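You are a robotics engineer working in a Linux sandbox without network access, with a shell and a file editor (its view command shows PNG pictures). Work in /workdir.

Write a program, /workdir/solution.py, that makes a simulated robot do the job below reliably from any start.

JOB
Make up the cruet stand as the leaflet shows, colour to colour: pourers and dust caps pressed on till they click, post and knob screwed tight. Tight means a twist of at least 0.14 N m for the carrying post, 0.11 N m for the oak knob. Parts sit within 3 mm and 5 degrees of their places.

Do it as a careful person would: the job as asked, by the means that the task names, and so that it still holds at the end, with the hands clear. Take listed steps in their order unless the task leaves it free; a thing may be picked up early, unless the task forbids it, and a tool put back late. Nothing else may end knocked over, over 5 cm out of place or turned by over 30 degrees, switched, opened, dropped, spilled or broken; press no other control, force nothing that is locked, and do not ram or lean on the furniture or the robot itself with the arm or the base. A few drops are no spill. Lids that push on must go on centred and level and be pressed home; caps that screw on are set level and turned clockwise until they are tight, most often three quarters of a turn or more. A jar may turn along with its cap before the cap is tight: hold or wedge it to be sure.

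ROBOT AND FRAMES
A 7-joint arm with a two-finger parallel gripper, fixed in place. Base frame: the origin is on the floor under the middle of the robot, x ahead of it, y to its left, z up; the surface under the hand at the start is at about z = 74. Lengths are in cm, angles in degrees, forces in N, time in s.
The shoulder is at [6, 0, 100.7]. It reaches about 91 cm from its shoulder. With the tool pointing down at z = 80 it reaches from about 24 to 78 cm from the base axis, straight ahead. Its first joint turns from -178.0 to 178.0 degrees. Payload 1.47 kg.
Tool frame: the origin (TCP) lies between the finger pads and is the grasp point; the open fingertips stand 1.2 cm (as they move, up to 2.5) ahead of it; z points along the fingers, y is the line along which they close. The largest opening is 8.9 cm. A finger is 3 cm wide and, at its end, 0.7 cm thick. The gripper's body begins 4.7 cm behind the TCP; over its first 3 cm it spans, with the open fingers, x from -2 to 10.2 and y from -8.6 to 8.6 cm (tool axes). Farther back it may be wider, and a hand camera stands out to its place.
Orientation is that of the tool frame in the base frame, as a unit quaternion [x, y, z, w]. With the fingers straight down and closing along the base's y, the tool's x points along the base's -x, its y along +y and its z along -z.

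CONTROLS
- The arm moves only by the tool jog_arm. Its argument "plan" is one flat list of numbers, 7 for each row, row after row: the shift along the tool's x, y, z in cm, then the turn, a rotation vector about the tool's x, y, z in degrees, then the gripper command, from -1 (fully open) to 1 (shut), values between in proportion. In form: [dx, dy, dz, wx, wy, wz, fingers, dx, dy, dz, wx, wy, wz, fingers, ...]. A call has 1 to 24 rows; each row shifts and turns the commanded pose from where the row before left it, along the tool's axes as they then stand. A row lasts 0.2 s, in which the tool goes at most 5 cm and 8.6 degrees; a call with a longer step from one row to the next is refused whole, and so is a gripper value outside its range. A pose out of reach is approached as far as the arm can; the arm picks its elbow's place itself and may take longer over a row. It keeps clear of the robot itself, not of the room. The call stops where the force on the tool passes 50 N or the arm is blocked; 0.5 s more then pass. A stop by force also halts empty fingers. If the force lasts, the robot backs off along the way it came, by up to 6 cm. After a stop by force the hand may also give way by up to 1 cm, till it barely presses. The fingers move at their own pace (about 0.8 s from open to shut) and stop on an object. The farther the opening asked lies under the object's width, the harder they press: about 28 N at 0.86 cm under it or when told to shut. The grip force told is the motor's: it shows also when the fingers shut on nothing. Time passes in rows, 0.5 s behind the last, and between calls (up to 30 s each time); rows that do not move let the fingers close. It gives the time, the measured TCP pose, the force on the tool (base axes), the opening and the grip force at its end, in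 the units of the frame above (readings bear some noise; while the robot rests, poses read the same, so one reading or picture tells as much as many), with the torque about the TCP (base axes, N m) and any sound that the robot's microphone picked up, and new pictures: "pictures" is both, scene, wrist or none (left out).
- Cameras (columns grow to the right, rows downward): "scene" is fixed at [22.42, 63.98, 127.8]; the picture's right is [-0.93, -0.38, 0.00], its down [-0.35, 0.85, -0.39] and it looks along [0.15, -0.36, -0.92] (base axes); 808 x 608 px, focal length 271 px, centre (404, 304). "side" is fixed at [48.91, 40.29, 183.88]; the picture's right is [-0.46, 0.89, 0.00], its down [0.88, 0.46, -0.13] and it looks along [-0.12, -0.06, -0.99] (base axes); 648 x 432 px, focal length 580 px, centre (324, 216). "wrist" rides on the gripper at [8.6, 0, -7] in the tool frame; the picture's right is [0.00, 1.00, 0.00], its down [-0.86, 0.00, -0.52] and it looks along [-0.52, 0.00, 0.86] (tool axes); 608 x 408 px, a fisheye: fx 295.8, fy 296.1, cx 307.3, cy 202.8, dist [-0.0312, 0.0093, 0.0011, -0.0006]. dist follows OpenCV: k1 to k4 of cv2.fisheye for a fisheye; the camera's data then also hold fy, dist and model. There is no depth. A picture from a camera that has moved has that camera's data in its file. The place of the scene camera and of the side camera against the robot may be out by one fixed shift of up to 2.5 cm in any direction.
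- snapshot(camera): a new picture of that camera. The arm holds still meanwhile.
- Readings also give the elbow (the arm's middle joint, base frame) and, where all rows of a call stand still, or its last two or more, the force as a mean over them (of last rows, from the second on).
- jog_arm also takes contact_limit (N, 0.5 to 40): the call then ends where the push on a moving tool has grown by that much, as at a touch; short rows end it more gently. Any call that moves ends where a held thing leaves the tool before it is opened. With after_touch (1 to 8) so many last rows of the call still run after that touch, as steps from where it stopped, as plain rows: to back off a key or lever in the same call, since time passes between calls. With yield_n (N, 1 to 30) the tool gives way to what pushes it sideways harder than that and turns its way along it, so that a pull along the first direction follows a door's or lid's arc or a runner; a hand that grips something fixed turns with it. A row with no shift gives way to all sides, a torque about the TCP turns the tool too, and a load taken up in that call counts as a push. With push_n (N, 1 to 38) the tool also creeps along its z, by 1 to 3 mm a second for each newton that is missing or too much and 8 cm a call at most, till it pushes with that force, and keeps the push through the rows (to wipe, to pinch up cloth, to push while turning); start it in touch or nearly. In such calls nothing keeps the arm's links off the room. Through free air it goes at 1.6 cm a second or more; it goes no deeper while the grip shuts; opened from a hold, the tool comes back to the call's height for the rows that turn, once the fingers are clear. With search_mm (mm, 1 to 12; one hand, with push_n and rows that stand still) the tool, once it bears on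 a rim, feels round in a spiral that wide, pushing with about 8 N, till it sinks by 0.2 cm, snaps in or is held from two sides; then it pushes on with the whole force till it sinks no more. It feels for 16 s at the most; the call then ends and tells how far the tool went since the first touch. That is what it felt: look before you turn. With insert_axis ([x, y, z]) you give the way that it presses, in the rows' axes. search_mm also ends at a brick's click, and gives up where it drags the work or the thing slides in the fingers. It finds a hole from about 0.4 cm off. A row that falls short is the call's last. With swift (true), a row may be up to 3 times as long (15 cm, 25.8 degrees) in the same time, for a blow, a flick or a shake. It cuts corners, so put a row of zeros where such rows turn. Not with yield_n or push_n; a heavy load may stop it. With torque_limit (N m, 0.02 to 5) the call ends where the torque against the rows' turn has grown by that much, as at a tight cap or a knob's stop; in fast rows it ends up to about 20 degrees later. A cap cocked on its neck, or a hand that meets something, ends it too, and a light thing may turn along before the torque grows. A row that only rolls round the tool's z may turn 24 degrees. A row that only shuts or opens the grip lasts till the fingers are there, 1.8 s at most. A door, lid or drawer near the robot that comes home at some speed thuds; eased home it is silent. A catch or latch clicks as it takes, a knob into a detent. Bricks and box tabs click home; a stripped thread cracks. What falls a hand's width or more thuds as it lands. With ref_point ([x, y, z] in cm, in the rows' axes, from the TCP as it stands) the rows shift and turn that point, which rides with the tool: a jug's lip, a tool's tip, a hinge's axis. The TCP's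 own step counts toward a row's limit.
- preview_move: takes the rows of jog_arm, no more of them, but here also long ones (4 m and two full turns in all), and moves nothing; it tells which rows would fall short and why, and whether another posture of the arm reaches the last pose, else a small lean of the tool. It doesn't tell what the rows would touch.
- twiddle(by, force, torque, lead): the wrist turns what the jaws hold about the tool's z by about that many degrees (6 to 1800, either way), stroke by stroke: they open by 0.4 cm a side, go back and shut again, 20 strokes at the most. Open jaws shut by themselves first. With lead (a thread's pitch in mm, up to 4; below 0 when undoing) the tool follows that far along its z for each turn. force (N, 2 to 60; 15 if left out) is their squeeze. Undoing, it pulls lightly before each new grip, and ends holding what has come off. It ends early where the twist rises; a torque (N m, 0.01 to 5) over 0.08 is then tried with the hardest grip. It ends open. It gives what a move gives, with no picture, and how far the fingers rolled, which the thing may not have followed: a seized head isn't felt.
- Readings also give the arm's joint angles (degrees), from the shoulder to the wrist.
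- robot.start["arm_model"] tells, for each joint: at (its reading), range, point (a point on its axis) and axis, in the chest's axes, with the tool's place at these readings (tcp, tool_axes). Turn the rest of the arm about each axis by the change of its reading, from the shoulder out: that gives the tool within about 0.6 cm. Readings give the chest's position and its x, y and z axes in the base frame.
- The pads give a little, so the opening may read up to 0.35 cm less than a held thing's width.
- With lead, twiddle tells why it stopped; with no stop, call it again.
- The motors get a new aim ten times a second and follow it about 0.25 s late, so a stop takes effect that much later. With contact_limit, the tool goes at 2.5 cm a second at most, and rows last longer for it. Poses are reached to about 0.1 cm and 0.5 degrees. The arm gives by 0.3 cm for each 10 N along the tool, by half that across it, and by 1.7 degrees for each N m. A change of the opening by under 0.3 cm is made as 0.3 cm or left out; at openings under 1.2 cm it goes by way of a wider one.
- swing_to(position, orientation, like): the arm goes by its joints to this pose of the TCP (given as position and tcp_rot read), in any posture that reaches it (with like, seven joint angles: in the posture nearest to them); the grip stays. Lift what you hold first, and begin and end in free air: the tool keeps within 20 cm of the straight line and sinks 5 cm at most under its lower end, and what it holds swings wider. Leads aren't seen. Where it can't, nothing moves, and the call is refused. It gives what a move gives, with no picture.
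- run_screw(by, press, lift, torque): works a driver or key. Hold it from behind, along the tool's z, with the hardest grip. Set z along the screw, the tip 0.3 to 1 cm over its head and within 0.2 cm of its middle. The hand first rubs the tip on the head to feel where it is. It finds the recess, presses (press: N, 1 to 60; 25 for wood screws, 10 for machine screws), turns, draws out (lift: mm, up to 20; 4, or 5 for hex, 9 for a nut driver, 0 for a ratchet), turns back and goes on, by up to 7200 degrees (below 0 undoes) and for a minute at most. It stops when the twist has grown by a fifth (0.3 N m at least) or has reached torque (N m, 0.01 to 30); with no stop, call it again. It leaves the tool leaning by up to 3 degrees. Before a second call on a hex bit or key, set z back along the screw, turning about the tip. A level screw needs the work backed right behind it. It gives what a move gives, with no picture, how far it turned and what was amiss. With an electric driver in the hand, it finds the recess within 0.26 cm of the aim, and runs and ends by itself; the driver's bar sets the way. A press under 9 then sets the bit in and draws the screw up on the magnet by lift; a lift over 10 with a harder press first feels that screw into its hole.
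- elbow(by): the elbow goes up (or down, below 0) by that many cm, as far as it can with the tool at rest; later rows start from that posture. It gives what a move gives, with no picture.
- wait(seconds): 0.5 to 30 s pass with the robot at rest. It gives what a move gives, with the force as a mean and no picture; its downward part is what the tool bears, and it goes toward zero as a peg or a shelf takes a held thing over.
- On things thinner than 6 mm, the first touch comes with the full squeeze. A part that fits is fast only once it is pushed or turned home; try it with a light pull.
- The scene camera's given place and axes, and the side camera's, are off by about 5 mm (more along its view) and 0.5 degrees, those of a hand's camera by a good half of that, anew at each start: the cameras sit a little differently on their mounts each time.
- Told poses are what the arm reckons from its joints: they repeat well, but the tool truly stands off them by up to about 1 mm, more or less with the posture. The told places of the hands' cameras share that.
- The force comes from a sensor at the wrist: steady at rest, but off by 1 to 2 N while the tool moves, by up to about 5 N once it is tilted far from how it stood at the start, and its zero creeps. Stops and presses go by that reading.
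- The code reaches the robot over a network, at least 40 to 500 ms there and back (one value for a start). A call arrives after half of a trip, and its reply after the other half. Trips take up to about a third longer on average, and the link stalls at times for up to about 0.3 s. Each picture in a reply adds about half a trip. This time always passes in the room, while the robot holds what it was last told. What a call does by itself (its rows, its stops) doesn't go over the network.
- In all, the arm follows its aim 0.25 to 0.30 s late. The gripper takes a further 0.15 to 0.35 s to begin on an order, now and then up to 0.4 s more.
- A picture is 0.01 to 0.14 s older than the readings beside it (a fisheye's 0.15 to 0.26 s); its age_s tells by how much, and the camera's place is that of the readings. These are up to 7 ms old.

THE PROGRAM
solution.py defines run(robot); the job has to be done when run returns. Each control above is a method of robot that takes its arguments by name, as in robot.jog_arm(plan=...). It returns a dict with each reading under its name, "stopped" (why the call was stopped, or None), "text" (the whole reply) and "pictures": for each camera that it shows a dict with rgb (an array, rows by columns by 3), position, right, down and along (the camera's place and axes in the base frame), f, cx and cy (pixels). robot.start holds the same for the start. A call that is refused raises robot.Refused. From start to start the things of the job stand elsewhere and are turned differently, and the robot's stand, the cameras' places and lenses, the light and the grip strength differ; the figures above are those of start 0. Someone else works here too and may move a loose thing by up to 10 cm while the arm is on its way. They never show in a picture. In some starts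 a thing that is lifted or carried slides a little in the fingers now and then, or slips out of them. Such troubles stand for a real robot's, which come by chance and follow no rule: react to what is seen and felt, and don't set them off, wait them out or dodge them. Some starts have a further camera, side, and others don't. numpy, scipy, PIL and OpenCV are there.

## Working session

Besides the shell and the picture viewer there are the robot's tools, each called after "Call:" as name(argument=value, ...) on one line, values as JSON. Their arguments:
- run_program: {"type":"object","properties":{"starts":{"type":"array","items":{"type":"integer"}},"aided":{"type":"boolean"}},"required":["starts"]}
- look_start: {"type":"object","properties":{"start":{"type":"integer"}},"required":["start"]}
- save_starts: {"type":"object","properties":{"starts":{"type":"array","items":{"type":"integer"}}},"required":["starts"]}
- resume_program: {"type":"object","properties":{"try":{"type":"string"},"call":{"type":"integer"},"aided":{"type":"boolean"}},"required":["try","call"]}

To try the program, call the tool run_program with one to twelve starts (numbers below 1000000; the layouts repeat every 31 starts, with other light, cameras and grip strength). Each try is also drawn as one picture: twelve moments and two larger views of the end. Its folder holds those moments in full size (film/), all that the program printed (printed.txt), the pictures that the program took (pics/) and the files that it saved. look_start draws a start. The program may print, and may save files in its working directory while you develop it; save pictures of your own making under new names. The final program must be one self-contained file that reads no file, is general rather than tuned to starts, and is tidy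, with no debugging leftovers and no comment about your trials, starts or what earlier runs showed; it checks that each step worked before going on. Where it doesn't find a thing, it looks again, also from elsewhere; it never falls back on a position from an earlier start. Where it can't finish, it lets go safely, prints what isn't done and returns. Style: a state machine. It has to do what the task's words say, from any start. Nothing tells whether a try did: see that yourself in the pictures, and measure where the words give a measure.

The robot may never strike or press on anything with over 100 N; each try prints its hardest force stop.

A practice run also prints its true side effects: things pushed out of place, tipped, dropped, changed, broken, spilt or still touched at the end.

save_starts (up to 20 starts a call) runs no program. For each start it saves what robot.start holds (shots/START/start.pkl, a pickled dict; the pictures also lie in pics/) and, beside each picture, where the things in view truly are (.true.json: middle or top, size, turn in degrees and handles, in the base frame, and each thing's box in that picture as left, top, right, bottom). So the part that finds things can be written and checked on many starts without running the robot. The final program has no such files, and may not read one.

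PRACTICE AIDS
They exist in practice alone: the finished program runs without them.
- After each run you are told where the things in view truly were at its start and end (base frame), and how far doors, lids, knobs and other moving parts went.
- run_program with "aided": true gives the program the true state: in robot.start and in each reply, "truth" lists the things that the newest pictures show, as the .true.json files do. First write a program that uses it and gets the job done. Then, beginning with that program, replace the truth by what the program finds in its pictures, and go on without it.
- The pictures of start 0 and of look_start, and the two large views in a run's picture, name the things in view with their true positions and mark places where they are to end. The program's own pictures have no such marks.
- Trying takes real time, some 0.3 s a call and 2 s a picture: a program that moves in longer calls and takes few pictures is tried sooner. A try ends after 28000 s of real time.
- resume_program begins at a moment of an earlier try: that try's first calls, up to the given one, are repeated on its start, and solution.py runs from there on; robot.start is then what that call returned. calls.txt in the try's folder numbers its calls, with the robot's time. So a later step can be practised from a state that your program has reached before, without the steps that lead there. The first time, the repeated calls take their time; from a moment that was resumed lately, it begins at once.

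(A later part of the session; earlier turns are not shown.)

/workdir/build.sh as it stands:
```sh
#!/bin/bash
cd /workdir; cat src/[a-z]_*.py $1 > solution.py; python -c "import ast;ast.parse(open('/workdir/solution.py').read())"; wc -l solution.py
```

```bash
cd /workdir && cat src/f_arm.py src/g_grip.py
```

```text
# ---------------------------------------------------------------- the arm

class Arm:
    """Moves the hand through poses and keeps the latest readings."""

    def __init__(self, robot):
        self.robot = robot
        self.fingers = -1.0
        self.fix = np.zeros(6)
        self.heard = ""
        self.elbow_right = False
        self.take(robot.start)

    def take(self, reply):
        """Takes over the readings of a reply."""
        self.reply = reply
        self.position = np.array(reply["position"], float)
        self.axes = Rotation.from_quat(reply["tcp_rot"]).as_matrix()
        self.width, self.push = reply["width"], reply["ft_force"][2]
        self.joints = np.array(reply["joint angles"], float)
        self.heard += str(reply.get("heard") or "")
        self.fell_short = "out of reach" in reply["text"]
        twist = azimuth(self.position) - bearing(self.axes[:, 1]) - 90
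        pitch = math.degrees(math.asin(self.axes[2, 0]))
        self.pose = pose_at(self.position, self.joints[6] + wrap(twist - self.joints[6]), pitch)
        return reply

    def jog(self, rows, pictures="none", **options):
        """Runs rows of six numbers; tells whether they ran to their end."""
        for begin in range(0, len(rows), 24):
            plan = [float(v) for row in rows[begin:begin + 24] for v in (*row, self.fingers)]
            shown = pictures if begin + 24 >= len(rows) else "none"
            if self.take(self.robot.jog_arm(plan=plan, pictures=shown, **options))["stopped"] or self.fell_short:
                return False
        return True

    def follow(self, corners, step=4.0, rest=0, **options):
        """Goes straight from corner to corner, then rests for some rows."""
        rows, pose, place, axes = [], self.pose, self.position, self.axes
        for corner in corners:
            if np.allclose(corner, pose):
                continue
            rows += [np.zeros(6)] * bool(rows)
            for pose in between(pose, corner, step):
                spin = Rotation.from_matrix(axes.T @ tool_axes(pose)).as_rotvec(degrees=True)
                count = math.ceil(np.linalg.norm(spin) / 8.5 + 1e-9)
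                for _ in range(count):
                    rows.append([*(pose[:3] - place) @ axes / count, *spin / count])
                    axes = axes @ turn(spin / count)
                place = pose[:3]
        return self.jog(rows + [np.zeros(6)] * rest, **options)

    def rise(self, by):
        self.follow([raised(self.pose, by)], 1.2)

    def tug(self, by, free):
        """Rises a little. If the pull grows well beyond the free reading, it comes back and tells so."""
        start = self.position
        for step in (0.35, by - 0.35):
            self.jog([[*step / 2 * UP @ self.axes, 0, 0, 0]] * 2 + [np.zeros(6)])
            if self.push < free - 5:
                self.jog([[*(start - self.position) @ self.axes, 0, 0, 0], np.zeros(6)])
                return True
        return False

    def trim(self, pose, tip=np.zeros(3), within=0.05):
        """Corrects the pose until a point that rides with the tool is in its place."""
        for _ in range(3):
            miss = pose[:3] + tool_axes(pose) @ tip - self.position - self.axes @ tip
            if np.linalg.norm(miss[:2]) < within and abs(miss[2]) < 2 * within:
                break
            self.jog([[*miss @ self.axes, 0, 0, 0], np.zeros(6)])

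    def set_fingers(self, width, now=True):
        self.fingers = float(np.clip(1 - 2 * width / OPEN, -1, 1))
        if now:
            self.jog([np.zeros(6)])

    def bear_down(self, most):
        """Presses straight down in small steps, up to a force; tells whether something clicked."""
        start = self.position
        for _ in range(14):
            if "snap" in self.heard or self.push > most or self.position[2] < start[2] - 0.6:
                break
            step = at_height(start - self.position, -0.2)
            self.jog([[*step @ self.axes / 2, 0, 0, 0]] * 2 + [np.zeros(6)])
        return "snap" in self.heard

    def ease(self):
        """Backs off until the hand no longer presses down."""
        start = self.position
        for _ in range(4):
            if self.push < 4 or self.position[2] > start[2] + 0.1:
                break
            self.jog([[*at_height(start - self.position, 0.035 * self.push) @ self.axes, 0, 0, 0], np.zeros(6)])

    def look(self):
        """The picture that came with the last move, or a new one."""
        pictures = self.reply.pop("pictures", None) or {}
        if "wrist" not in pictures:
            pictures = self.robot.snapshot(camera="wrist")["pictures"]
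        return View(pictures["wrist"], self.fix)

    def swing_elbow(self, right=False):
        """Brings the elbow upright, or out to the right; the hand must be in free air."""
        like = np.array([azimuth(self.position), self.joints[1], 0, self.joints[3], 0, self.joints[5], self.pose[3]])
        if right:
            like[1] = 45
            like += (-45, 0, 80, 0, -45, 0, 10)
        self.elbow_right = right
        try:
            self.take(self.robot.swing_to(position=self.reply["position"], orientation=self.reply["tcp_rot"],
                                          like=like.tolist()))
        except self.robot.Refused:
            self.take(self.robot.elbow(by=15))


# ---------------------------------------------------------------- ways to hold a part

TWISTS = np.arange(-130.0, 131.0, 10.0)
PITCHES = (0, 4, 8, 12, 16, 20, 25, 30, 35, 40)
ODD_PITCHES = (-30, -25, -20, -10, 0, 10, 20, 35, 50, 60)     # from end to end of what the table allows
SLACK = 1.8            # by how much the fingers open wider than a part
DETOUR = 16            # the cost of setting a part down to take it again


@dataclass
class Grip:
    """How a part lies in the hand."""

    kind: Kind
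    waist: np.ndarray      # in the tool's frame
    pitch: float           # of the hand when the part is upright
    tilt: float = 0        # of the part towards the camera's side, as it was taken
    width: float = 0
    sure: bool = True

    @classmethod
    def planned(cls, kind, pitch=0, tilt=0):
        """The grip at this pitch, with the part's waist in the middle of the pads."""
        depth = min(kind.width / 2 - 0.15, 1.2) if tilt % 180 else kind.waist - kind.hold
        s, c = abs(math.sin(math.radians(pitch))), math.cos(math.radians(pitch))
        chord = min(depth / max(s, 1e-6), 3)
        waist = [math.copysign(1.5 - chord / 2, -pitch), 0, FINGERTIP - (depth - chord / 2 * s) / c]
        grip = cls(kind, np.array(waist), pitch + tilt, tilt, kind.width)
        if kind is CRUET and tilt:
            # Its neck would twist out of the pads, so a cruet that lies is taken round its middle.
            grip.waist, grip.width = grip.waist + 6.5 * grip.up, 2 * kind.shape.radius
        return grip

    @property
    def up(self):
        return turn([0, -self.pitch, 0]) @ -UP

    @property
    def foot(self):
        return self.waist - self.kind.waist * self.up

    @property
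    def balls(self):
        """Balls in the tool's frame that cover the part, even if it has slid down."""
        return [(*self.foot + (height - slide) * self.up, radius)
                for height, radius in self.kind.balls for slide in ((0,) if self.sure else (0, 2, 4))]

    @property
    def stances(self):
        """The tilts at which the part can be set down from this grip, best first."""
        tilts = [side * tilt for tilt in self.kind.tilts for side in (1, -1)] if self.sure else []
        tilts = [t for t in tilts if ODD_PITCHES[0] - 2 < self.pitch - t < ODD_PITCHES[-1] + 2]
        return [*dict.fromkeys(tilts + [self.tilt])]

    def poses(self, waist, twists, tilt=0):
        """The hand's poses with the part's waist at this point."""
        poses = np.array([pose_at(waist, twist, self.pitch - tilt) for twist in twists])
        for _ in range(3):
            poses[:, :3] = waist - tool_axes(poses) @ self.waist
        return poses

    def pose(self, foot, twist):
        """The hand's pose with the part upright on this point."""
        return self.poses(foot + self.kind.waist * UP, [twist])[0]


@dataclass
class Pick:
    """A plan to take a part."""

    cost: float
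    grip: Grip
    twist: float
    opening: float

    def pose(self, part):
        return self.grip.poses(part.waist, [self.twist], self.grip.tilt)[0]


def drawn_back(poses, kind):
    """The poses with the fingers drawn back from over a part."""
    back = np.zeros_like(poses)
    back[..., :3] = max(6.0, kind.length - kind.hold + 2.6) * tool_axes(poses)[..., 2]
    return poses - back


def over_table(poses):
    """How high the fingertips' lower corners are over the table."""
    axes = tool_axes(poses)
    return poses[..., 2] + FINGERTIP * axes[..., 2, 2] - 1.5 * abs(axes[..., 2, 0]) - TABLE


class Planner:
    """Chooses grips and twists that leave the arm room."""

    def __init__(self, table):
        self.table = table
        self.barred = np.zeros((0, 5))

    def bar(self, pose):
        """Keeps later plans away from a pose that the arm didn't get to."""
        self.barred = np.vstack([self.barred, pose])

    def best(self, space, poses, kind, lift, liked=0.0, bonus=0.0):
        """The cost and the pose, among these, with the most room to come, to go and to lift a part."""
        back = drawn_back(poses, kind)
        rooms = bonus + np.min([space.room(p) for p in (poses, (poses + back) / 2, back, raised(poses, lift))], 0)
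        barred = np.all(abs(poses[:, None] - self.barred) < (15, 15, 15, 15, 6), 2).any(1)
        costs = 3 / np.clip(rooms, 0.1, 2.5) + (abs(poses[:, 3] - liked) + abs(poses[:, 3])) / 250
        costs[(rooms < MARGIN) | barred | (abs(poses[:, 3]) > TWISTS.max())] = np.inf
        return costs.min(), poses[costs.argmin()]

    def fit(self, part, grip, liked=0.0):
        """The cost and the twist to put a part in its place."""
        kind = part.kind
        if not (grip.sure and LEAST_PITCH < grip.pitch < MOST_PITCH and grip.width < kind.width + 1):
            return np.inf, liked
        space = self.table.space(kind.width + SLACK, skip=self.table.column(part))
        poses = grip.poses(self.table.place_for(part) + kind.waist * UP, TWISTS)
        cost, pose = self.best(space, poses, kind, kind.entry - kind.seat + 2.0, liked)
        return cost, pose[3]

    def pick(self, part):
        """The best way to take a part, if possible such that it can go straight on.

        Where there is too little room, the fingers open less and may brush against small loose parts.
        """
        table, kind = self.table, part.kind
        skip = table.column(part) if table.at_place(part) else [part]
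        small = [p for p in table.waiting(COLLAR, POURER, CAP, KNOB) if not p.racked]
        width = Grip.planned(kind, 0, part.tilt).width
        for slack, ignored, bonus in ((SLACK, [], 0.0), (0.8, small, 0.5)):
            space = table.space(width + slack, skip=skip + ignored, sunk=0.8 * part.raised)
            pitches, picks = ODD_PITCHES if part.tilt else PITCHES + ODD_PITCHES[:4] * (bonus > 0), []
            for pitch, tilt in itertools.product(pitches, {part.tilt, -part.tilt}):
                grip = Grip.planned(kind, pitch, tilt)
                twists = [wrap(azimuth(part.waist) - part.yaw + 180 * (tilt < 0))] if part.lies else TWISTS
                onward, liked = self.fit(part, grip)
                cost, pose = self.best(space, grip.poses(part.waist, twists, tilt), kind, part.lift, liked, bonus)
                cost += min(onward, DETOUR + abs(grip.stances[0]) / 5) + abs(pitch) / 8
                picks.append(Pick(cost, grip, pose[3], width + slack))
            best = min(picks, key=lambda pick: pick.cost)
            if best.cost < np.inf:
                break
        return best

    def parking(self, part, grip):
        """Where to set a part down so that it is best taken again: the hand's pose and the part as it will rest."""
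        kind, options = part.kind, []
        space = self.table.space(grip.width + SLACK)
        for tilt, spot in itertools.product(grip.stances, self.table.free_spots()[:6]):
            waist = spot + (kind.foot_height(tilt) + kind.waist * math.cos(math.radians(tilt))) * UP
            poses = grip.poses(waist, TWISTS, tilt)
            poses[:, 2] += np.maximum(0.1 - over_table(poses), 0)
            for some in np.array_split(poses, 9 if tilt % 180 else 1):
                cost, pose = self.best(space, some, kind, 5.0)
                yaw = azimuth(pose) - pose[3] + 180 * (tilt < 0)
                rest = part.at(waist - kind.waist * tipped(abs(tilt), yaw)[:, 2], abs(tilt), yaw)
                if cost < np.inf and self.table.clearance(np.linspace(rest.foot, waist, 8)).min() > kind.body[0][0]:
                    options.append((self.pick(rest).cost, pose, rest))
            if any(cost < DETOUR for cost, _, _ in options):
                break
        if not options:
            raise Trouble(f"no room to set down {part}")
        return min(options, key=lambda option: option[0])[1:]

    def dragging(self, part):
        """How to draw a boxed-in part aside with the shut fingers: the hand's pose, and the shift.

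        The fingers bear on the part's top, or behind a pourer's flange.
        """
        table, options = self.table, []
        if part.racked or (part.kind in (POST, CRUET) and not part.lies):
            raise Trouble(f"no room to take {part}")
        top = at_height(part.waist, max(block[3] for block in part.blocks()))
        space, others = table.space(0, skip=[part]), table.blocks(skip=[part])
        poses = np.vstack([Grip(part.kind, np.array([-1.5 * np.sign(pitch), 0, FINGERTIP]), pitch).poses(top, TWISTS)
                           for pitch in (0, 15, -15, 30, -30)])
        angles = (0, 20, -20, 180, 160, 200) if part.lies else range(0, 360, 30)
        for angle, length in itertools.product(angles, (3, 6, 10)):
            steps = np.outer(np.linspace(0, length, 6), heading(part.yaw + angle))
            clear = np.minimum(distance(others, part.waist + steps), table.walls(part.waist + steps))
            starts = shifted(poses, -2.0 * (part.kind is POURER) * unit(steps[-1]))
            rooms = np.min([space.room(shifted(starts, step)) for step in steps], 0)
            if clear.min() > min(clear[0], 3) - 0.2 and rooms.max() > 0:
                cost = min(self.pick(part.at(part.foot + 0.8 * steps[-1], part.tilt, part.yaw)).cost, 60)
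                scores = np.minimum(rooms, 1) * (1 - abs(starts[:, 4]) / 100 - abs(starts[:, 3]) / 1000)
                options.append((cost + length / 2 - min(clear[-1], 4), starts[scores.argmax()], steps[-1]))
        if not options:
            raise Trouble(f"no room to take {part}")
        return min(options, key=lambda option: option[0])[1:]

    def pushing(self, part, top, liked):
        """The pose with the shut fingers on a point, or None."""
        poses = np.array([pose_at(top + FINGERTIP * UP, twist) for twist in TWISTS])
        cost, pose = self.best(self.table.space(0, skip=self.table.column(part)), poses, part.kind, 3.0, liked)
        return pose if cost < np.inf else None
```

```bash
cd /workdir && cat src/h_job.py
```

```text
# ---------------------------------------------------------------- the job

# Bearing from the base's, distance from the shoulder and pitch, for a look at the whole work place.
LOOKOUTS = ((0, 46, 35), (32, 46, 35), (28, 35, 15), (-8, 35, 15), (-42, 35, 15), (-32, 46, 35))
# Steps aside, nearest first, for a part that comes down on a rim.
HOPS = sorted((0.14 * np.array([i + j % 2 / 2, 0.87 * j]) for i in range(-4, 5) for j in range(-2, 3)),
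              key=lambda hop: math.hypot(hop[0] / 1.4, hop[1]))[:21]


class Job:
    """The state machine. Each state is a method that returns the next one."""

    def __init__(self, robot):
        self.robot, self.arm, self.table = robot, Arm(robot), Table()
        self.planner = Planner(self.table)
        self.part = self.pick = self.grip = self.twist = self.target = None
        self.offsets = {}
        self.tries = Counter()

    def run(self):
        """Goes from state to state, and tells at the end what isn't done."""
        state = self.survey
        while state:
            try:
                state = state()
            except Slipped:
                state = self.slipped
            except (Trouble, self.robot.Refused) as trouble:
                if isinstance(trouble, Stuck) and len(self.planner.barred) < 20:
                    state = {self.take: self.approach, self.insert: self.carry}.get(state, state)
                else:
                    print(f"Stopping: {trouble}")
                    state = None if state == self.finish else self.finish
        for part in self.table.parts:
            if not part.fitted:
                print(f"Not done: {part}")

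    def count(self, what, limit):
        """Counts another go at something with the present part."""
        self.tries[self.part, what] += 1
        if self.tries[self.part, what] > limit:
            raise Trouble(f"{self.part}: too many goes to {what}")
        return self.tries[self.part, what]

    # ---- moving

    def space(self):
        if self.table.held:
            return self.table.space(self.grip.width, self.grip.balls)
        return self.table.space(max(self.arm.width, (1 - self.arm.fingers) * OPEN / 2))

    def move(self, goal, **options):
        """Goes to a pose by a clear way, low if it carries something; tells whether it got there."""
        arm, held = self.arm, self.table.held
        ways = (self.space().way(arm.pose, goal, 0.1 if held else 0.0, margin) for margin in (2.0, 1.0, 0.5))
        way = next(filter(None, ways), None)
        arrived = way is not None and arm.follow(way, 3.0 if held else 4.5, rest=2, **options)
        self.feel()
        if way is not None and arm.reply["stopped"]:
            arm.rise(5)
        return arrived

    def set_elbow(self, right=False):
        """Changes the arm's posture, high above the table."""
        point = at_height(SHOULDER + 56 * heading(min(azimuth(self.arm.pose), 92)), 108)
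        if not self.move(pose_at(point, *self.arm.pose[3:]) if self.table.held else pose_at(point)):
            self.arm.rise(max(106 - self.arm.position[2], 0))
        self.arm.swing_elbow(right)
        self.feel()

    def face(self, point):
        """Brings the elbow to where it belongs for work at a point."""
        right = azimuth(point) > MAST_AZIMUTH
        if right != self.arm.elbow_right or (not right and abs(self.arm.joints[2]) > 35):
            self.set_elbow(right)

    def travel(self, goal, **options):
        """Goes to a pose, in another posture if the present one doesn't reach it."""
        for go in range(3):
            if self.move(goal, **options):
                return
            if go == 2 or not self.arm.fell_short:
                break
            self.set_elbow(azimuth(goal) > 75 and not self.arm.elbow_right)
        self.planner.bar(goal)
        raise Stuck("the arm doesn't get to where it has to go")

    # ---- looking

    def look_from(self, pose):
        self.travel(pose, pictures="wrist")
        return self.arm.look()

    def vantage(self, pose, point, margin=MARGIN):
        """This pose, or one higher or further back, from which the camera sees a point at a slant."""
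        back = -heading(azimuth(pose) - pose[3])
        poses = np.array([pose_at(pose[:3] + shift * back + up * UP, *pose[3:])
                          for up in (0, 4, 8, 12, 17, 22) for shift in range(0, 17, 2)])
        sight = point - poses[:, :3] - tool_axes(poses) @ CAMERA
        x, _, z = np.einsum("ni,nij->jn", sight, tool_axes(poses))
        good = (np.hypot(*sight.T[:2]) > 5.5) & (-z < x) & (x < 0.05 * z) & (self.space().room(poses) > margin)
        return poses[good.argmax()]

    def look_at(self, point, twists=(-120, -40, 40, 120)):
        """Pictures of a point from several sides, each taken when it is asked for. A held cruet stays upright."""
        pitches = [self.grip.pitch] if self.table.held and self.part.kind is CRUET else [0, 30]
        for twist in twists:
            over = point + 11 * UP - 2 * heading(azimuth(point) - twist)
            poses = np.array([self.vantage(pose_at(over, twist, pitch), point, 2.5) for pitch in pitches])
            for pose in poses[self.space().room(poses) > 2.5][:1]:
                if self.move(pose, pictures="wrist"):
                    yield self.arm.look()

    def look_round(self, middle, shift=0):
        """Pictures of the whole work place, from above all that stands there."""
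        views = []
        self.arm.set_fingers(OPEN, now=False)
        for angle, radius, pitch in LOOKOUTS:
            angle += middle + shift
            beyond = max(angle - MAST_AZIMUTH, 0)
            point = SHOULDER + (radius + shift / 3) * heading(angle - beyond)
            self.arm.follow([pose_at(at_height(point, 108), -1.5 * beyond, pitch)], 4.5, rest=2, pictures="wrist")
            if self.arm.reply["stopped"]:
                raise Trouble(f"the arm was stopped: {self.arm.reply['stopped']}")
            views.append(self.arm.look())
        return [views[i] for i in (0, 1, 5, 2, 3, 4)]

    def see_held(self, view):
        """Whether the part lies in the fingers as it was taken. Its middle also shows where the camera sits."""
        arm, kind = self.arm, self.part.kind
        if not kind.shape or (kind.shape.painted and gap(view.origin, self.held_foot()) < 7):
            return True
        tilt, yaw = self.grip.pitch - arm.pose[4], bearing(arm.axes[:, 1]) + 90

        def scene(p):
            waist = arm.position + arm.axes @ (self.grip.waist + p[:3])
            return [self.part.at(waist - kind.waist * tipped(tilt + p[3], yaw)[:, 2], tilt + p[3], yaw).item(view)]

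        change, (found,) = settle(scene, np.zeros(4), [0.4, 0.1, 0.6, 6], (10, 6, 3, 2))
        if found > 0.45:
            arm.fix = arm.fix - [0.6 * change[1], 0, 0, 0, 0, 0]
            view.correct(arm.fix)
        return found > 0.2 * kind.likeness

    def aim(self, view):
        """Where the part's foot has to go, by the base and what already stands in its well."""
        target = self.table.place_for(self.part)
        below = [p for p in self.table.column(self.part) if p.fitted]
        if not below:
            return target
        guide = below[-1] if below[-1].kind is POURER else below[0]
        if guide.kind is not POST:
            seen, found = locate(guide, [view], 0.2)
            if found[0] > 0.7 * guide.kind.likeness:
                guide.adopt(seen)
        return at_height(guide.foot, target[2])

    def sits(self, views):
        """Whether the pictures show a cruet or a collar down in its place."""
        part = self.part
        seen, found = locate(part, views, 0.3, 0.5)
        return found.max() > 0.6 * part.kind.likeness and abs(seen.foot - part.foot).max() < 0.45

    # ---- holding

    def held_foot(self):
        return self.arm.position + self.arm.axes @ self.grip.foot

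    def feel(self):
        """Makes sure that what the hand holds is still there."""
        left = "left the tool" in str(self.arm.reply.get("stopped"))
        if self.table.held and (left or abs(self.arm.width - self.grip.width) > 0.28):
            raise Slipped

    def let_go(self, opening=None):
        """Opens the fingers and draws back for a look."""
        kind = self.part.kind
        self.arm.ease()
        self.arm.set_fingers(max(opening or kind.width + SLACK, self.arm.width))
        self.table.held = None
        self.arm.follow([drawn_back(self.arm.pose, kind)], 2.0, rest=2, pictures="wrist")
        return self.arm.look()

    def set_down(self):
        """Lowers the part until it touches, and lets go."""
        self.arm.follow([raised(self.arm.pose, 0.05 - over_table(self.arm.pose))], 0.25, contact_limit=3)
        self.let_go(self.grip.width + SLACK)

    # ---- states

    def survey(self):
        """Finds the base, the leaflet and the parts, and how the camera sits on the hand."""
        arm, table = self.arm, self.table
        guesses = [spot_base(View(picture)) for picture in self.robot.start["pictures"].values()]
        middles = [azimuth(guess) for guess in guesses if guess is not None][:1]
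        arm.follow([pose_at(at_height(SHOULDER + 38 * heading(azimuth(arm.pose)), 112), arm.pose[3])])
        for middle in middles + [azimuth(arm.pose) + 40, 90]:
            arm.follow([pose_at(at_height(SHOULDER + 52 * heading(min(middle, 92)), 110))], 4.5)
            arm.swing_elbow()
            views = self.look_round(middle)
            guesses = [guess for guess in map(spot_base, views) if guess is not None]
            if guesses and abs(azimuth(guesses[0]) - middle) > 20:
                views = self.look_round(azimuth(guesses[0]))
            if guesses:
                break
        else:
            raise Trouble("the base wasn't found")
        table.base, arm.fix, _ = calibrate(views, guesses[0])
        table.leaflet = spot_leaflet(views[:3], table.base)
        table.identify(views)
        table.fence(12.5)
        views += self.look_at(at_height(table.base, BASE_TOP))
        table.base, arm.fix, _ = calibrate(views, table.base)
        for view in views:
            view.correct(arm.fix)
        for part in table.parts:
            part.foot = None
        table.identify(views)
        table.fence(12.5)
        table.first_views = views[:6]
        table.homes = [at_height(place, TABLE) for place in (table.base, *(p.foot for p in table.parts))
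                       if place is not None]
        return self.choose

    def search(self):
        """Looks over the whole work place for the part, from other places each time."""
        part, table = self.part, self.table
        go = self.count("find it", 7)
        self.set_elbow()
        views = self.look_round(azimuth(table.base), (0, 12, -9, 6, -4, 9, -12)[go - 1])
        for view in views:
            table.update(view)
        table.identify(views)
        if part.foot is None and not part.astray and go > 1:
            table.see_astray(part, views)
        table.fence(8)
        # A fallen part gets a closer look, but every other time the sighting from afar has to do.
        return self.inspect if part.astray and part.foot is not None and go % 2 else self.choose

    def inspect(self):
        """Looks from several sides at where the part should be, to see where and how it rests."""
        part, table = self.part, self.table
        self.count("see how it rests", 12)
        expected, placed = replace(part), table.at_place(part)
        self.face(part.waist)
        self.arm.set_fingers(OPEN, now=False)
        views = list(self.look_at(part.waist))
        if views and placed and part.kind in (CRUET, COLLAR) and self.sits(views):
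            part.fitted = True
            return self.choose
        undisturbed = views and not (placed or part.astray) and table.confirm(part, views)
        seen = undisturbed or table.see_astray(part, views, part.waist)
        if seen and (gap(part.waist, expected.waist) > 0.8 or part.kind is not table.due()):
            return self.choose
        if seen or placed:
            self.pick = self.planner.pick(part)
            return self.take
        part.foot = None
        return self.search

    def choose(self):
        """Takes up the next step of the leaflet, beginning with the part that is easiest to get at."""
        due = self.table.due()
        if due is None:
            return self.finish
        for self.part in self.table.parts:
            if self.part.foot is None and (self.part.kind is due or self.tries[self.part, "find it"] < 2):
                return self.search
        self.part = min(self.table.waiting(due), key=lambda part: self.planner.pick(part).cost)
        return self.approach

    def approach(self):
        """Goes over the part and sees that it is still there."""
        part, table = self.part, self.table
        self.count("reach it", 14)
        expected, self.pick = replace(part), self.planner.pick(part)
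        if self.pick.cost == np.inf:
            return self.drag
        self.face(part.waist)
        self.arm.set_fingers(self.pick.opening, now=False)
        pose = drawn_back(self.pick.pose(part), part.kind)
        view = self.look_from(self.vantage(pose, part.foot + 6 * UP) if part.kind is CRUET else pose)
        table.update(view)
        table.fence(8)
        if not table.confirm(part, [view]):
            return self.inspect
        self.pick.twist -= part.lies * wrap(part.yaw - expected.yaw)
        return self.approach if gap(part.waist, expected.waist) > 0.8 else self.take

    def take(self):
        """Grips the part and lifts it clear."""
        arm, part, pick = self.arm, self.part, self.pick
        if pick.cost == np.inf:
            return self.drag
        pose = pick.pose(part)
        back = drawn_back(pose, part.kind)
        arm.set_fingers(pick.opening, now=False)
        if np.any(abs(arm.pose - back) > (1.2, 1.2, 1.2, 12, 3)):
            self.travel(back)
        if arm.follow([back, pose], 2.0, contact_limit=5) or arm.pose[2] < pose[2] + 0.4:
            arm.trim(pose, within=0.07)
            arm.set_fingers(0)
        if abs(arm.width - pick.grip.width) > 0.3:
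            self.let_go(pick.opening)
            if self.count("grip it", 8) > 1:
                self.planner.bar(pose)
            if self.table.at_place(part):
                part.foot, part.astray = at_height(part.foot, TABLE), True
            part.astray = not part.racked
            return self.inspect
        self.grip = replace(pick.grip, waist=(part.waist - arm.position) @ arm.axes * [1, 0, 1],
                            pitch=arm.pose[4] + pick.grip.tilt, width=arm.width, sure=part.tilt in part.kind.tilts)
        self.table.held, self.twist = part, pick.twist
        if part.kind.torque and self.table.at_place(part) and arm.tug(0.7, arm.push):
            return self.screw
        arm.rise(part.lift)
        self.feel()
        return self.carry

    def drag(self):
        """Draws a part that is boxed in to where the fingers get round it."""
        arm, part = self.arm, self.part
        self.count("get at it", 5)
        pose, shift = self.planner.dragging(part)
        arm.set_fingers(0, now=False)
        self.travel(raised(pose, 2.0))
        arm.trim(raised(pose, 2.0))
        if not arm.follow([raised(pose, -over_table(pose) - 0.2)], 0.15, contact_limit=2.5):
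            arm.follow([], rest=4, push_n=4)
            arm.follow([shifted(arm.pose, shift)], 0.5, push_n=4)
            part.foot, part.astray = part.foot + shift, True
        arm.rise(2)
        return self.inspect

    def carry(self):
        """Brings the part over its place, and looks at both."""
        part, table = self.part, self.table
        self.count("bring it", 14)
        cost, self.twist = self.planner.fit(part, self.grip, self.twist)
        if cost == np.inf:
            return self.park
        place = table.place_for(part)
        well = at_height(place, BASE_TOP)
        views = self.look_at(well, (self.twist, -120, -40, 40, 120))
        if abs(self.grip.pitch) < 18:
            over = self.grip.pose(at_height(place, part.kind.entry + 2), self.twist)
            views = itertools.chain([self.look_from(over)], views)
        for view in views:
            if not self.see_held(view):
                self.grip.sure = False
                return self.park
            table.update(view)
            if table.see_base(view):
                break
        else:
            raise Trouble("the base wasn't found")
        if gap(table.place_for(part), place) > 0.8:
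            return self.carry
        self.target = self.aim(view)
        return self.insert

    def insert(self):
        """Lowers the part into its place; if it stands on a rim, tries again a little to the side."""
        arm, part, kind = self.arm, self.part, self.part.kind
        over = self.grip.pose(at_height(self.target, kind.entry + 2), self.twist)
        if np.any(abs(arm.pose - over) > (1.2, 1.2, 1.2, 5, 3)):
            self.travel(over)
        across = np.array([unit(arm.axes[:, 0] * [1, 1, 0]), arm.axes[:, 1]])
        habit, rim, free = (kind.name, round(self.grip.pitch / 30)), kind.entry, arm.push
        for hop in HOPS:
            offset = self.offsets.get(habit, 0) + hop
            above = self.grip.pose(at_height(self.target + offset @ across, rim + 0.3), self.twist)
            if arm.follow([above], 1.0, rest=1, contact_limit=4):
                arm.trim(above, self.grip.foot)
            arm.heard = ""
            steps = [0.07] * 10 + [(kind.entry - kind.seat + 0.2) / 14] * 14
            touched = not arm.jog([[*-step * UP @ arm.axes, 0, 0, 0] for step in steps], contact_limit=2.5)
            self.feel()
            if not touched:
                break
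            reached = self.held_foot()[2]
            rim = max(rim, reached)
            if reached < rim - 0.4 * (kind.entry - kind.seat) or arm.tug(rim + 0.35 - reached, free):
                self.offsets[habit] = offset - 0.3 * hop
                part.adopt(part.at(self.target))
                part.astray = False
                return self.screw if kind.torque else self.press if kind.clicks else self.check
        arm.rise(over[2] - arm.pose[2])
        return self.carry if self.count("get it in", 5) % 2 else self.park

    def press(self):
        """Pushes the part home as it is held."""
        return self.check if self.arm.bear_down(0.8 * self.arm.reply["gripper_force"]) else self.push

    def push(self):
        """Pushes the part home with the shut fingers on its top."""
        arm, kind = self.arm, self.part.kind
        if self.table.held:
            self.let_go()
        top = self.planner.pushing(self.part, at_height(self.target, kind.seat + kind.length), arm.pose[3])
        if top is None:
            return self.inspect
        arm.set_fingers(0, now=False)
        self.travel(raised(top, 3.0))
        arm.trim(raised(top, 3.0))
        arm.follow([raised(top, -0.5)], 0.3, contact_limit=4)
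        if arm.bear_down(32) or (arm.push > 32 and abs(arm.position[2] - top[2]) < 0.5):
            return self.check
        self.let_go()
        return self.inspect

    def screw(self):
        """Takes the part squarely and turns it until it is tight."""
        arm, kind = self.arm, self.part.kind
        arm.ease()
        arm.set_fingers(kind.width + 1.0)
        self.table.held = None
        pose = Grip.planned(kind).pose(at_height(self.part.foot, kind.seat + kind.turns * kind.lead / 10), arm.pose[3])
        arm.follow([pose], 1.0, rest=1)
        arm.trim(pose)
        rolled = 0
        for _ in range(4):
            reply = arm.take(self.robot.twiddle(by=1200, force=15, torque=kind.torque, lead=kind.lead))
            rolled += reply["fingers rolled"]
            if "torque asked for" in reply["text"]:
                if rolled > 0.6 * 360 * kind.turns:
                    self.target = at_height(arm.position, kind.seat)
                    return self.check
                # Tight so soon, it is cocked on its thread.
                arm.take(self.robot.twiddle(by=-rolled - 360, force=30, lead=-kind.lead))
                break
        self.count("screw it tight", 3)
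        self.let_go()
        return self.inspect

    def check(self):
        """Lets go and sees that the part sits in its place, unless a click or the twist has told so."""
        part = self.part
        view = self.let_go()
        part.foot = at_height(self.target, part.kind.seat)
        part.fitted = part.kind not in (CRUET, COLLAR) or self.sits([view])
        if not part.fitted:
            return self.inspect
        self.table.update(view)
        return self.choose

    def park(self):
        """Sets the part down on a clear spot, to take it again with a better grip."""
        part = self.part
        self.count("set it down", 8)
        pose, rest = self.planner.parking(part, self.grip)
        self.travel(raised(pose, 1.5 if self.grip.sure else 5.0))
        self.set_down()
        part.adopt(rest)
        part.astray = True
        return self.inspect

    def slipped(self):
        """Finds out whether the part has only moved in the fingers or has left them."""
        arm, part = self.arm, self.part
        self.count("keep hold of it", 8)
        arm.jog([np.zeros(6)] * 3)
        if arm.width > 0.4:
            self.grip.sure, self.grip.width = False, arm.width
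            arm.rise(3)
            return self.park
        self.table.held = None
        place = self.table.place_for(part)
        part.adopt(part.at(place if gap(self.held_foot(), place) < 1.5 else at_height(self.held_foot(), TABLE)))
        part.astray = not self.table.at_place(part)
        arm.set_fingers(self.pick.opening)
        arm.rise(5)
        return self.inspect

    def finish(self):
        """Sets down what the hand holds and takes it clear of everything."""
        arm = self.arm
        if self.table.held:
            with suppress(Slipped, Trouble):
                self.move(raised(self.planner.parking(self.part, self.grip)[0], 5.0))
            self.set_down()
        home = pose_at(at_height(SHOULDER + 38 * heading(azimuth(arm.pose)), 112), arm.pose[3])
        if self.table.leaflet is None or not self.move(home):
            arm.rise(max(home[2] - arm.position[2], 0))


def run(robot):
    Job(robot).run()
```

```bash
cd /workdir && cat tmp/opt.py hook_slip.py && ./build.sh "dbg.py tmp/opt.py hook_slip.py"
```

```text
_SEED=7
_DROP={'collar':0.2,'pourer':0.25,'cap':0.25,'knob':0.5,'cruet':0.15}
_SLIDE={'collar':0.1,'pourer':0.15,'cap':0.15,'knob':0.3,'cruet':0.15,'post':0.3}

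# test only: parts are let go at a random row of their way; slides are imitated by a wrong belief
_rng=[None]; _plan={}; _JOB=[None]
_carry=Job.carry
def _c(self):
    p=self.part; _JOB[0]=self
    if _rng[0] is None: _rng[0]=np.random.default_rng(int(abs(self.table.base[0])*10)+_SEED)
    if p not in _plan:
        r=_rng[0]; _plan[p]=r.uniform(0.05,1.15) if r.random()<_DROP.get(p.kind.name,0) else None
        if _plan[p] is None and r.random()<_SLIDE.get(p.kind.name,0):
            d=r.uniform(0.4,1.0); self.grip.waist=self.grip.waist+d*self.grip.up; _P('t0 FAKE-SLIDE',p,round(d,2))
    n=_carry(self)
    if _plan[p] is not None and n.__name__=='insert':
        self.arm.follow([raised(self.arm.pose,-1.2)],1.0); _let(self.arm,[]); self.feel()
    return n
_c.__name__='carry'; Job.carry=_c
_jog=Arm.jog
def _let(arm,rows):
    job=_JOB[0]; p=job.part; _plan[p]=None
    _P('t0 FORCED-SLIP',p,job.held_foot(),'place',job.table.place_for(p))
    arm.set_fingers(arm.width+0.8,now=False); _jog(arm,[np.array(r)*0.3 for r in rows[:2]]+[np.zeros(6)]*3)
    arm.rise(3 if p.kind in(POST,CRUET,POURER) else 1); arm.set_fingers(0)
    if arm.width<0.4: raise Slipped
def _j(self,rows,pictures='none',**o):
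    job=_JOB[0]
    if job and job.table.held and _plan.get(job.part) is not None and _plan[job.part]<1 and len(rows)>5:
        k=max(1,int(_plan[job.part]*(len(rows)-2))); _jog(self,list(rows[:k])+[np.zeros(6)]); _let(self,rows[k:]); raise Slipped
    return _jog(self,rows,pictures,**o)
Arm.jog=_j
1898 solution.py
```

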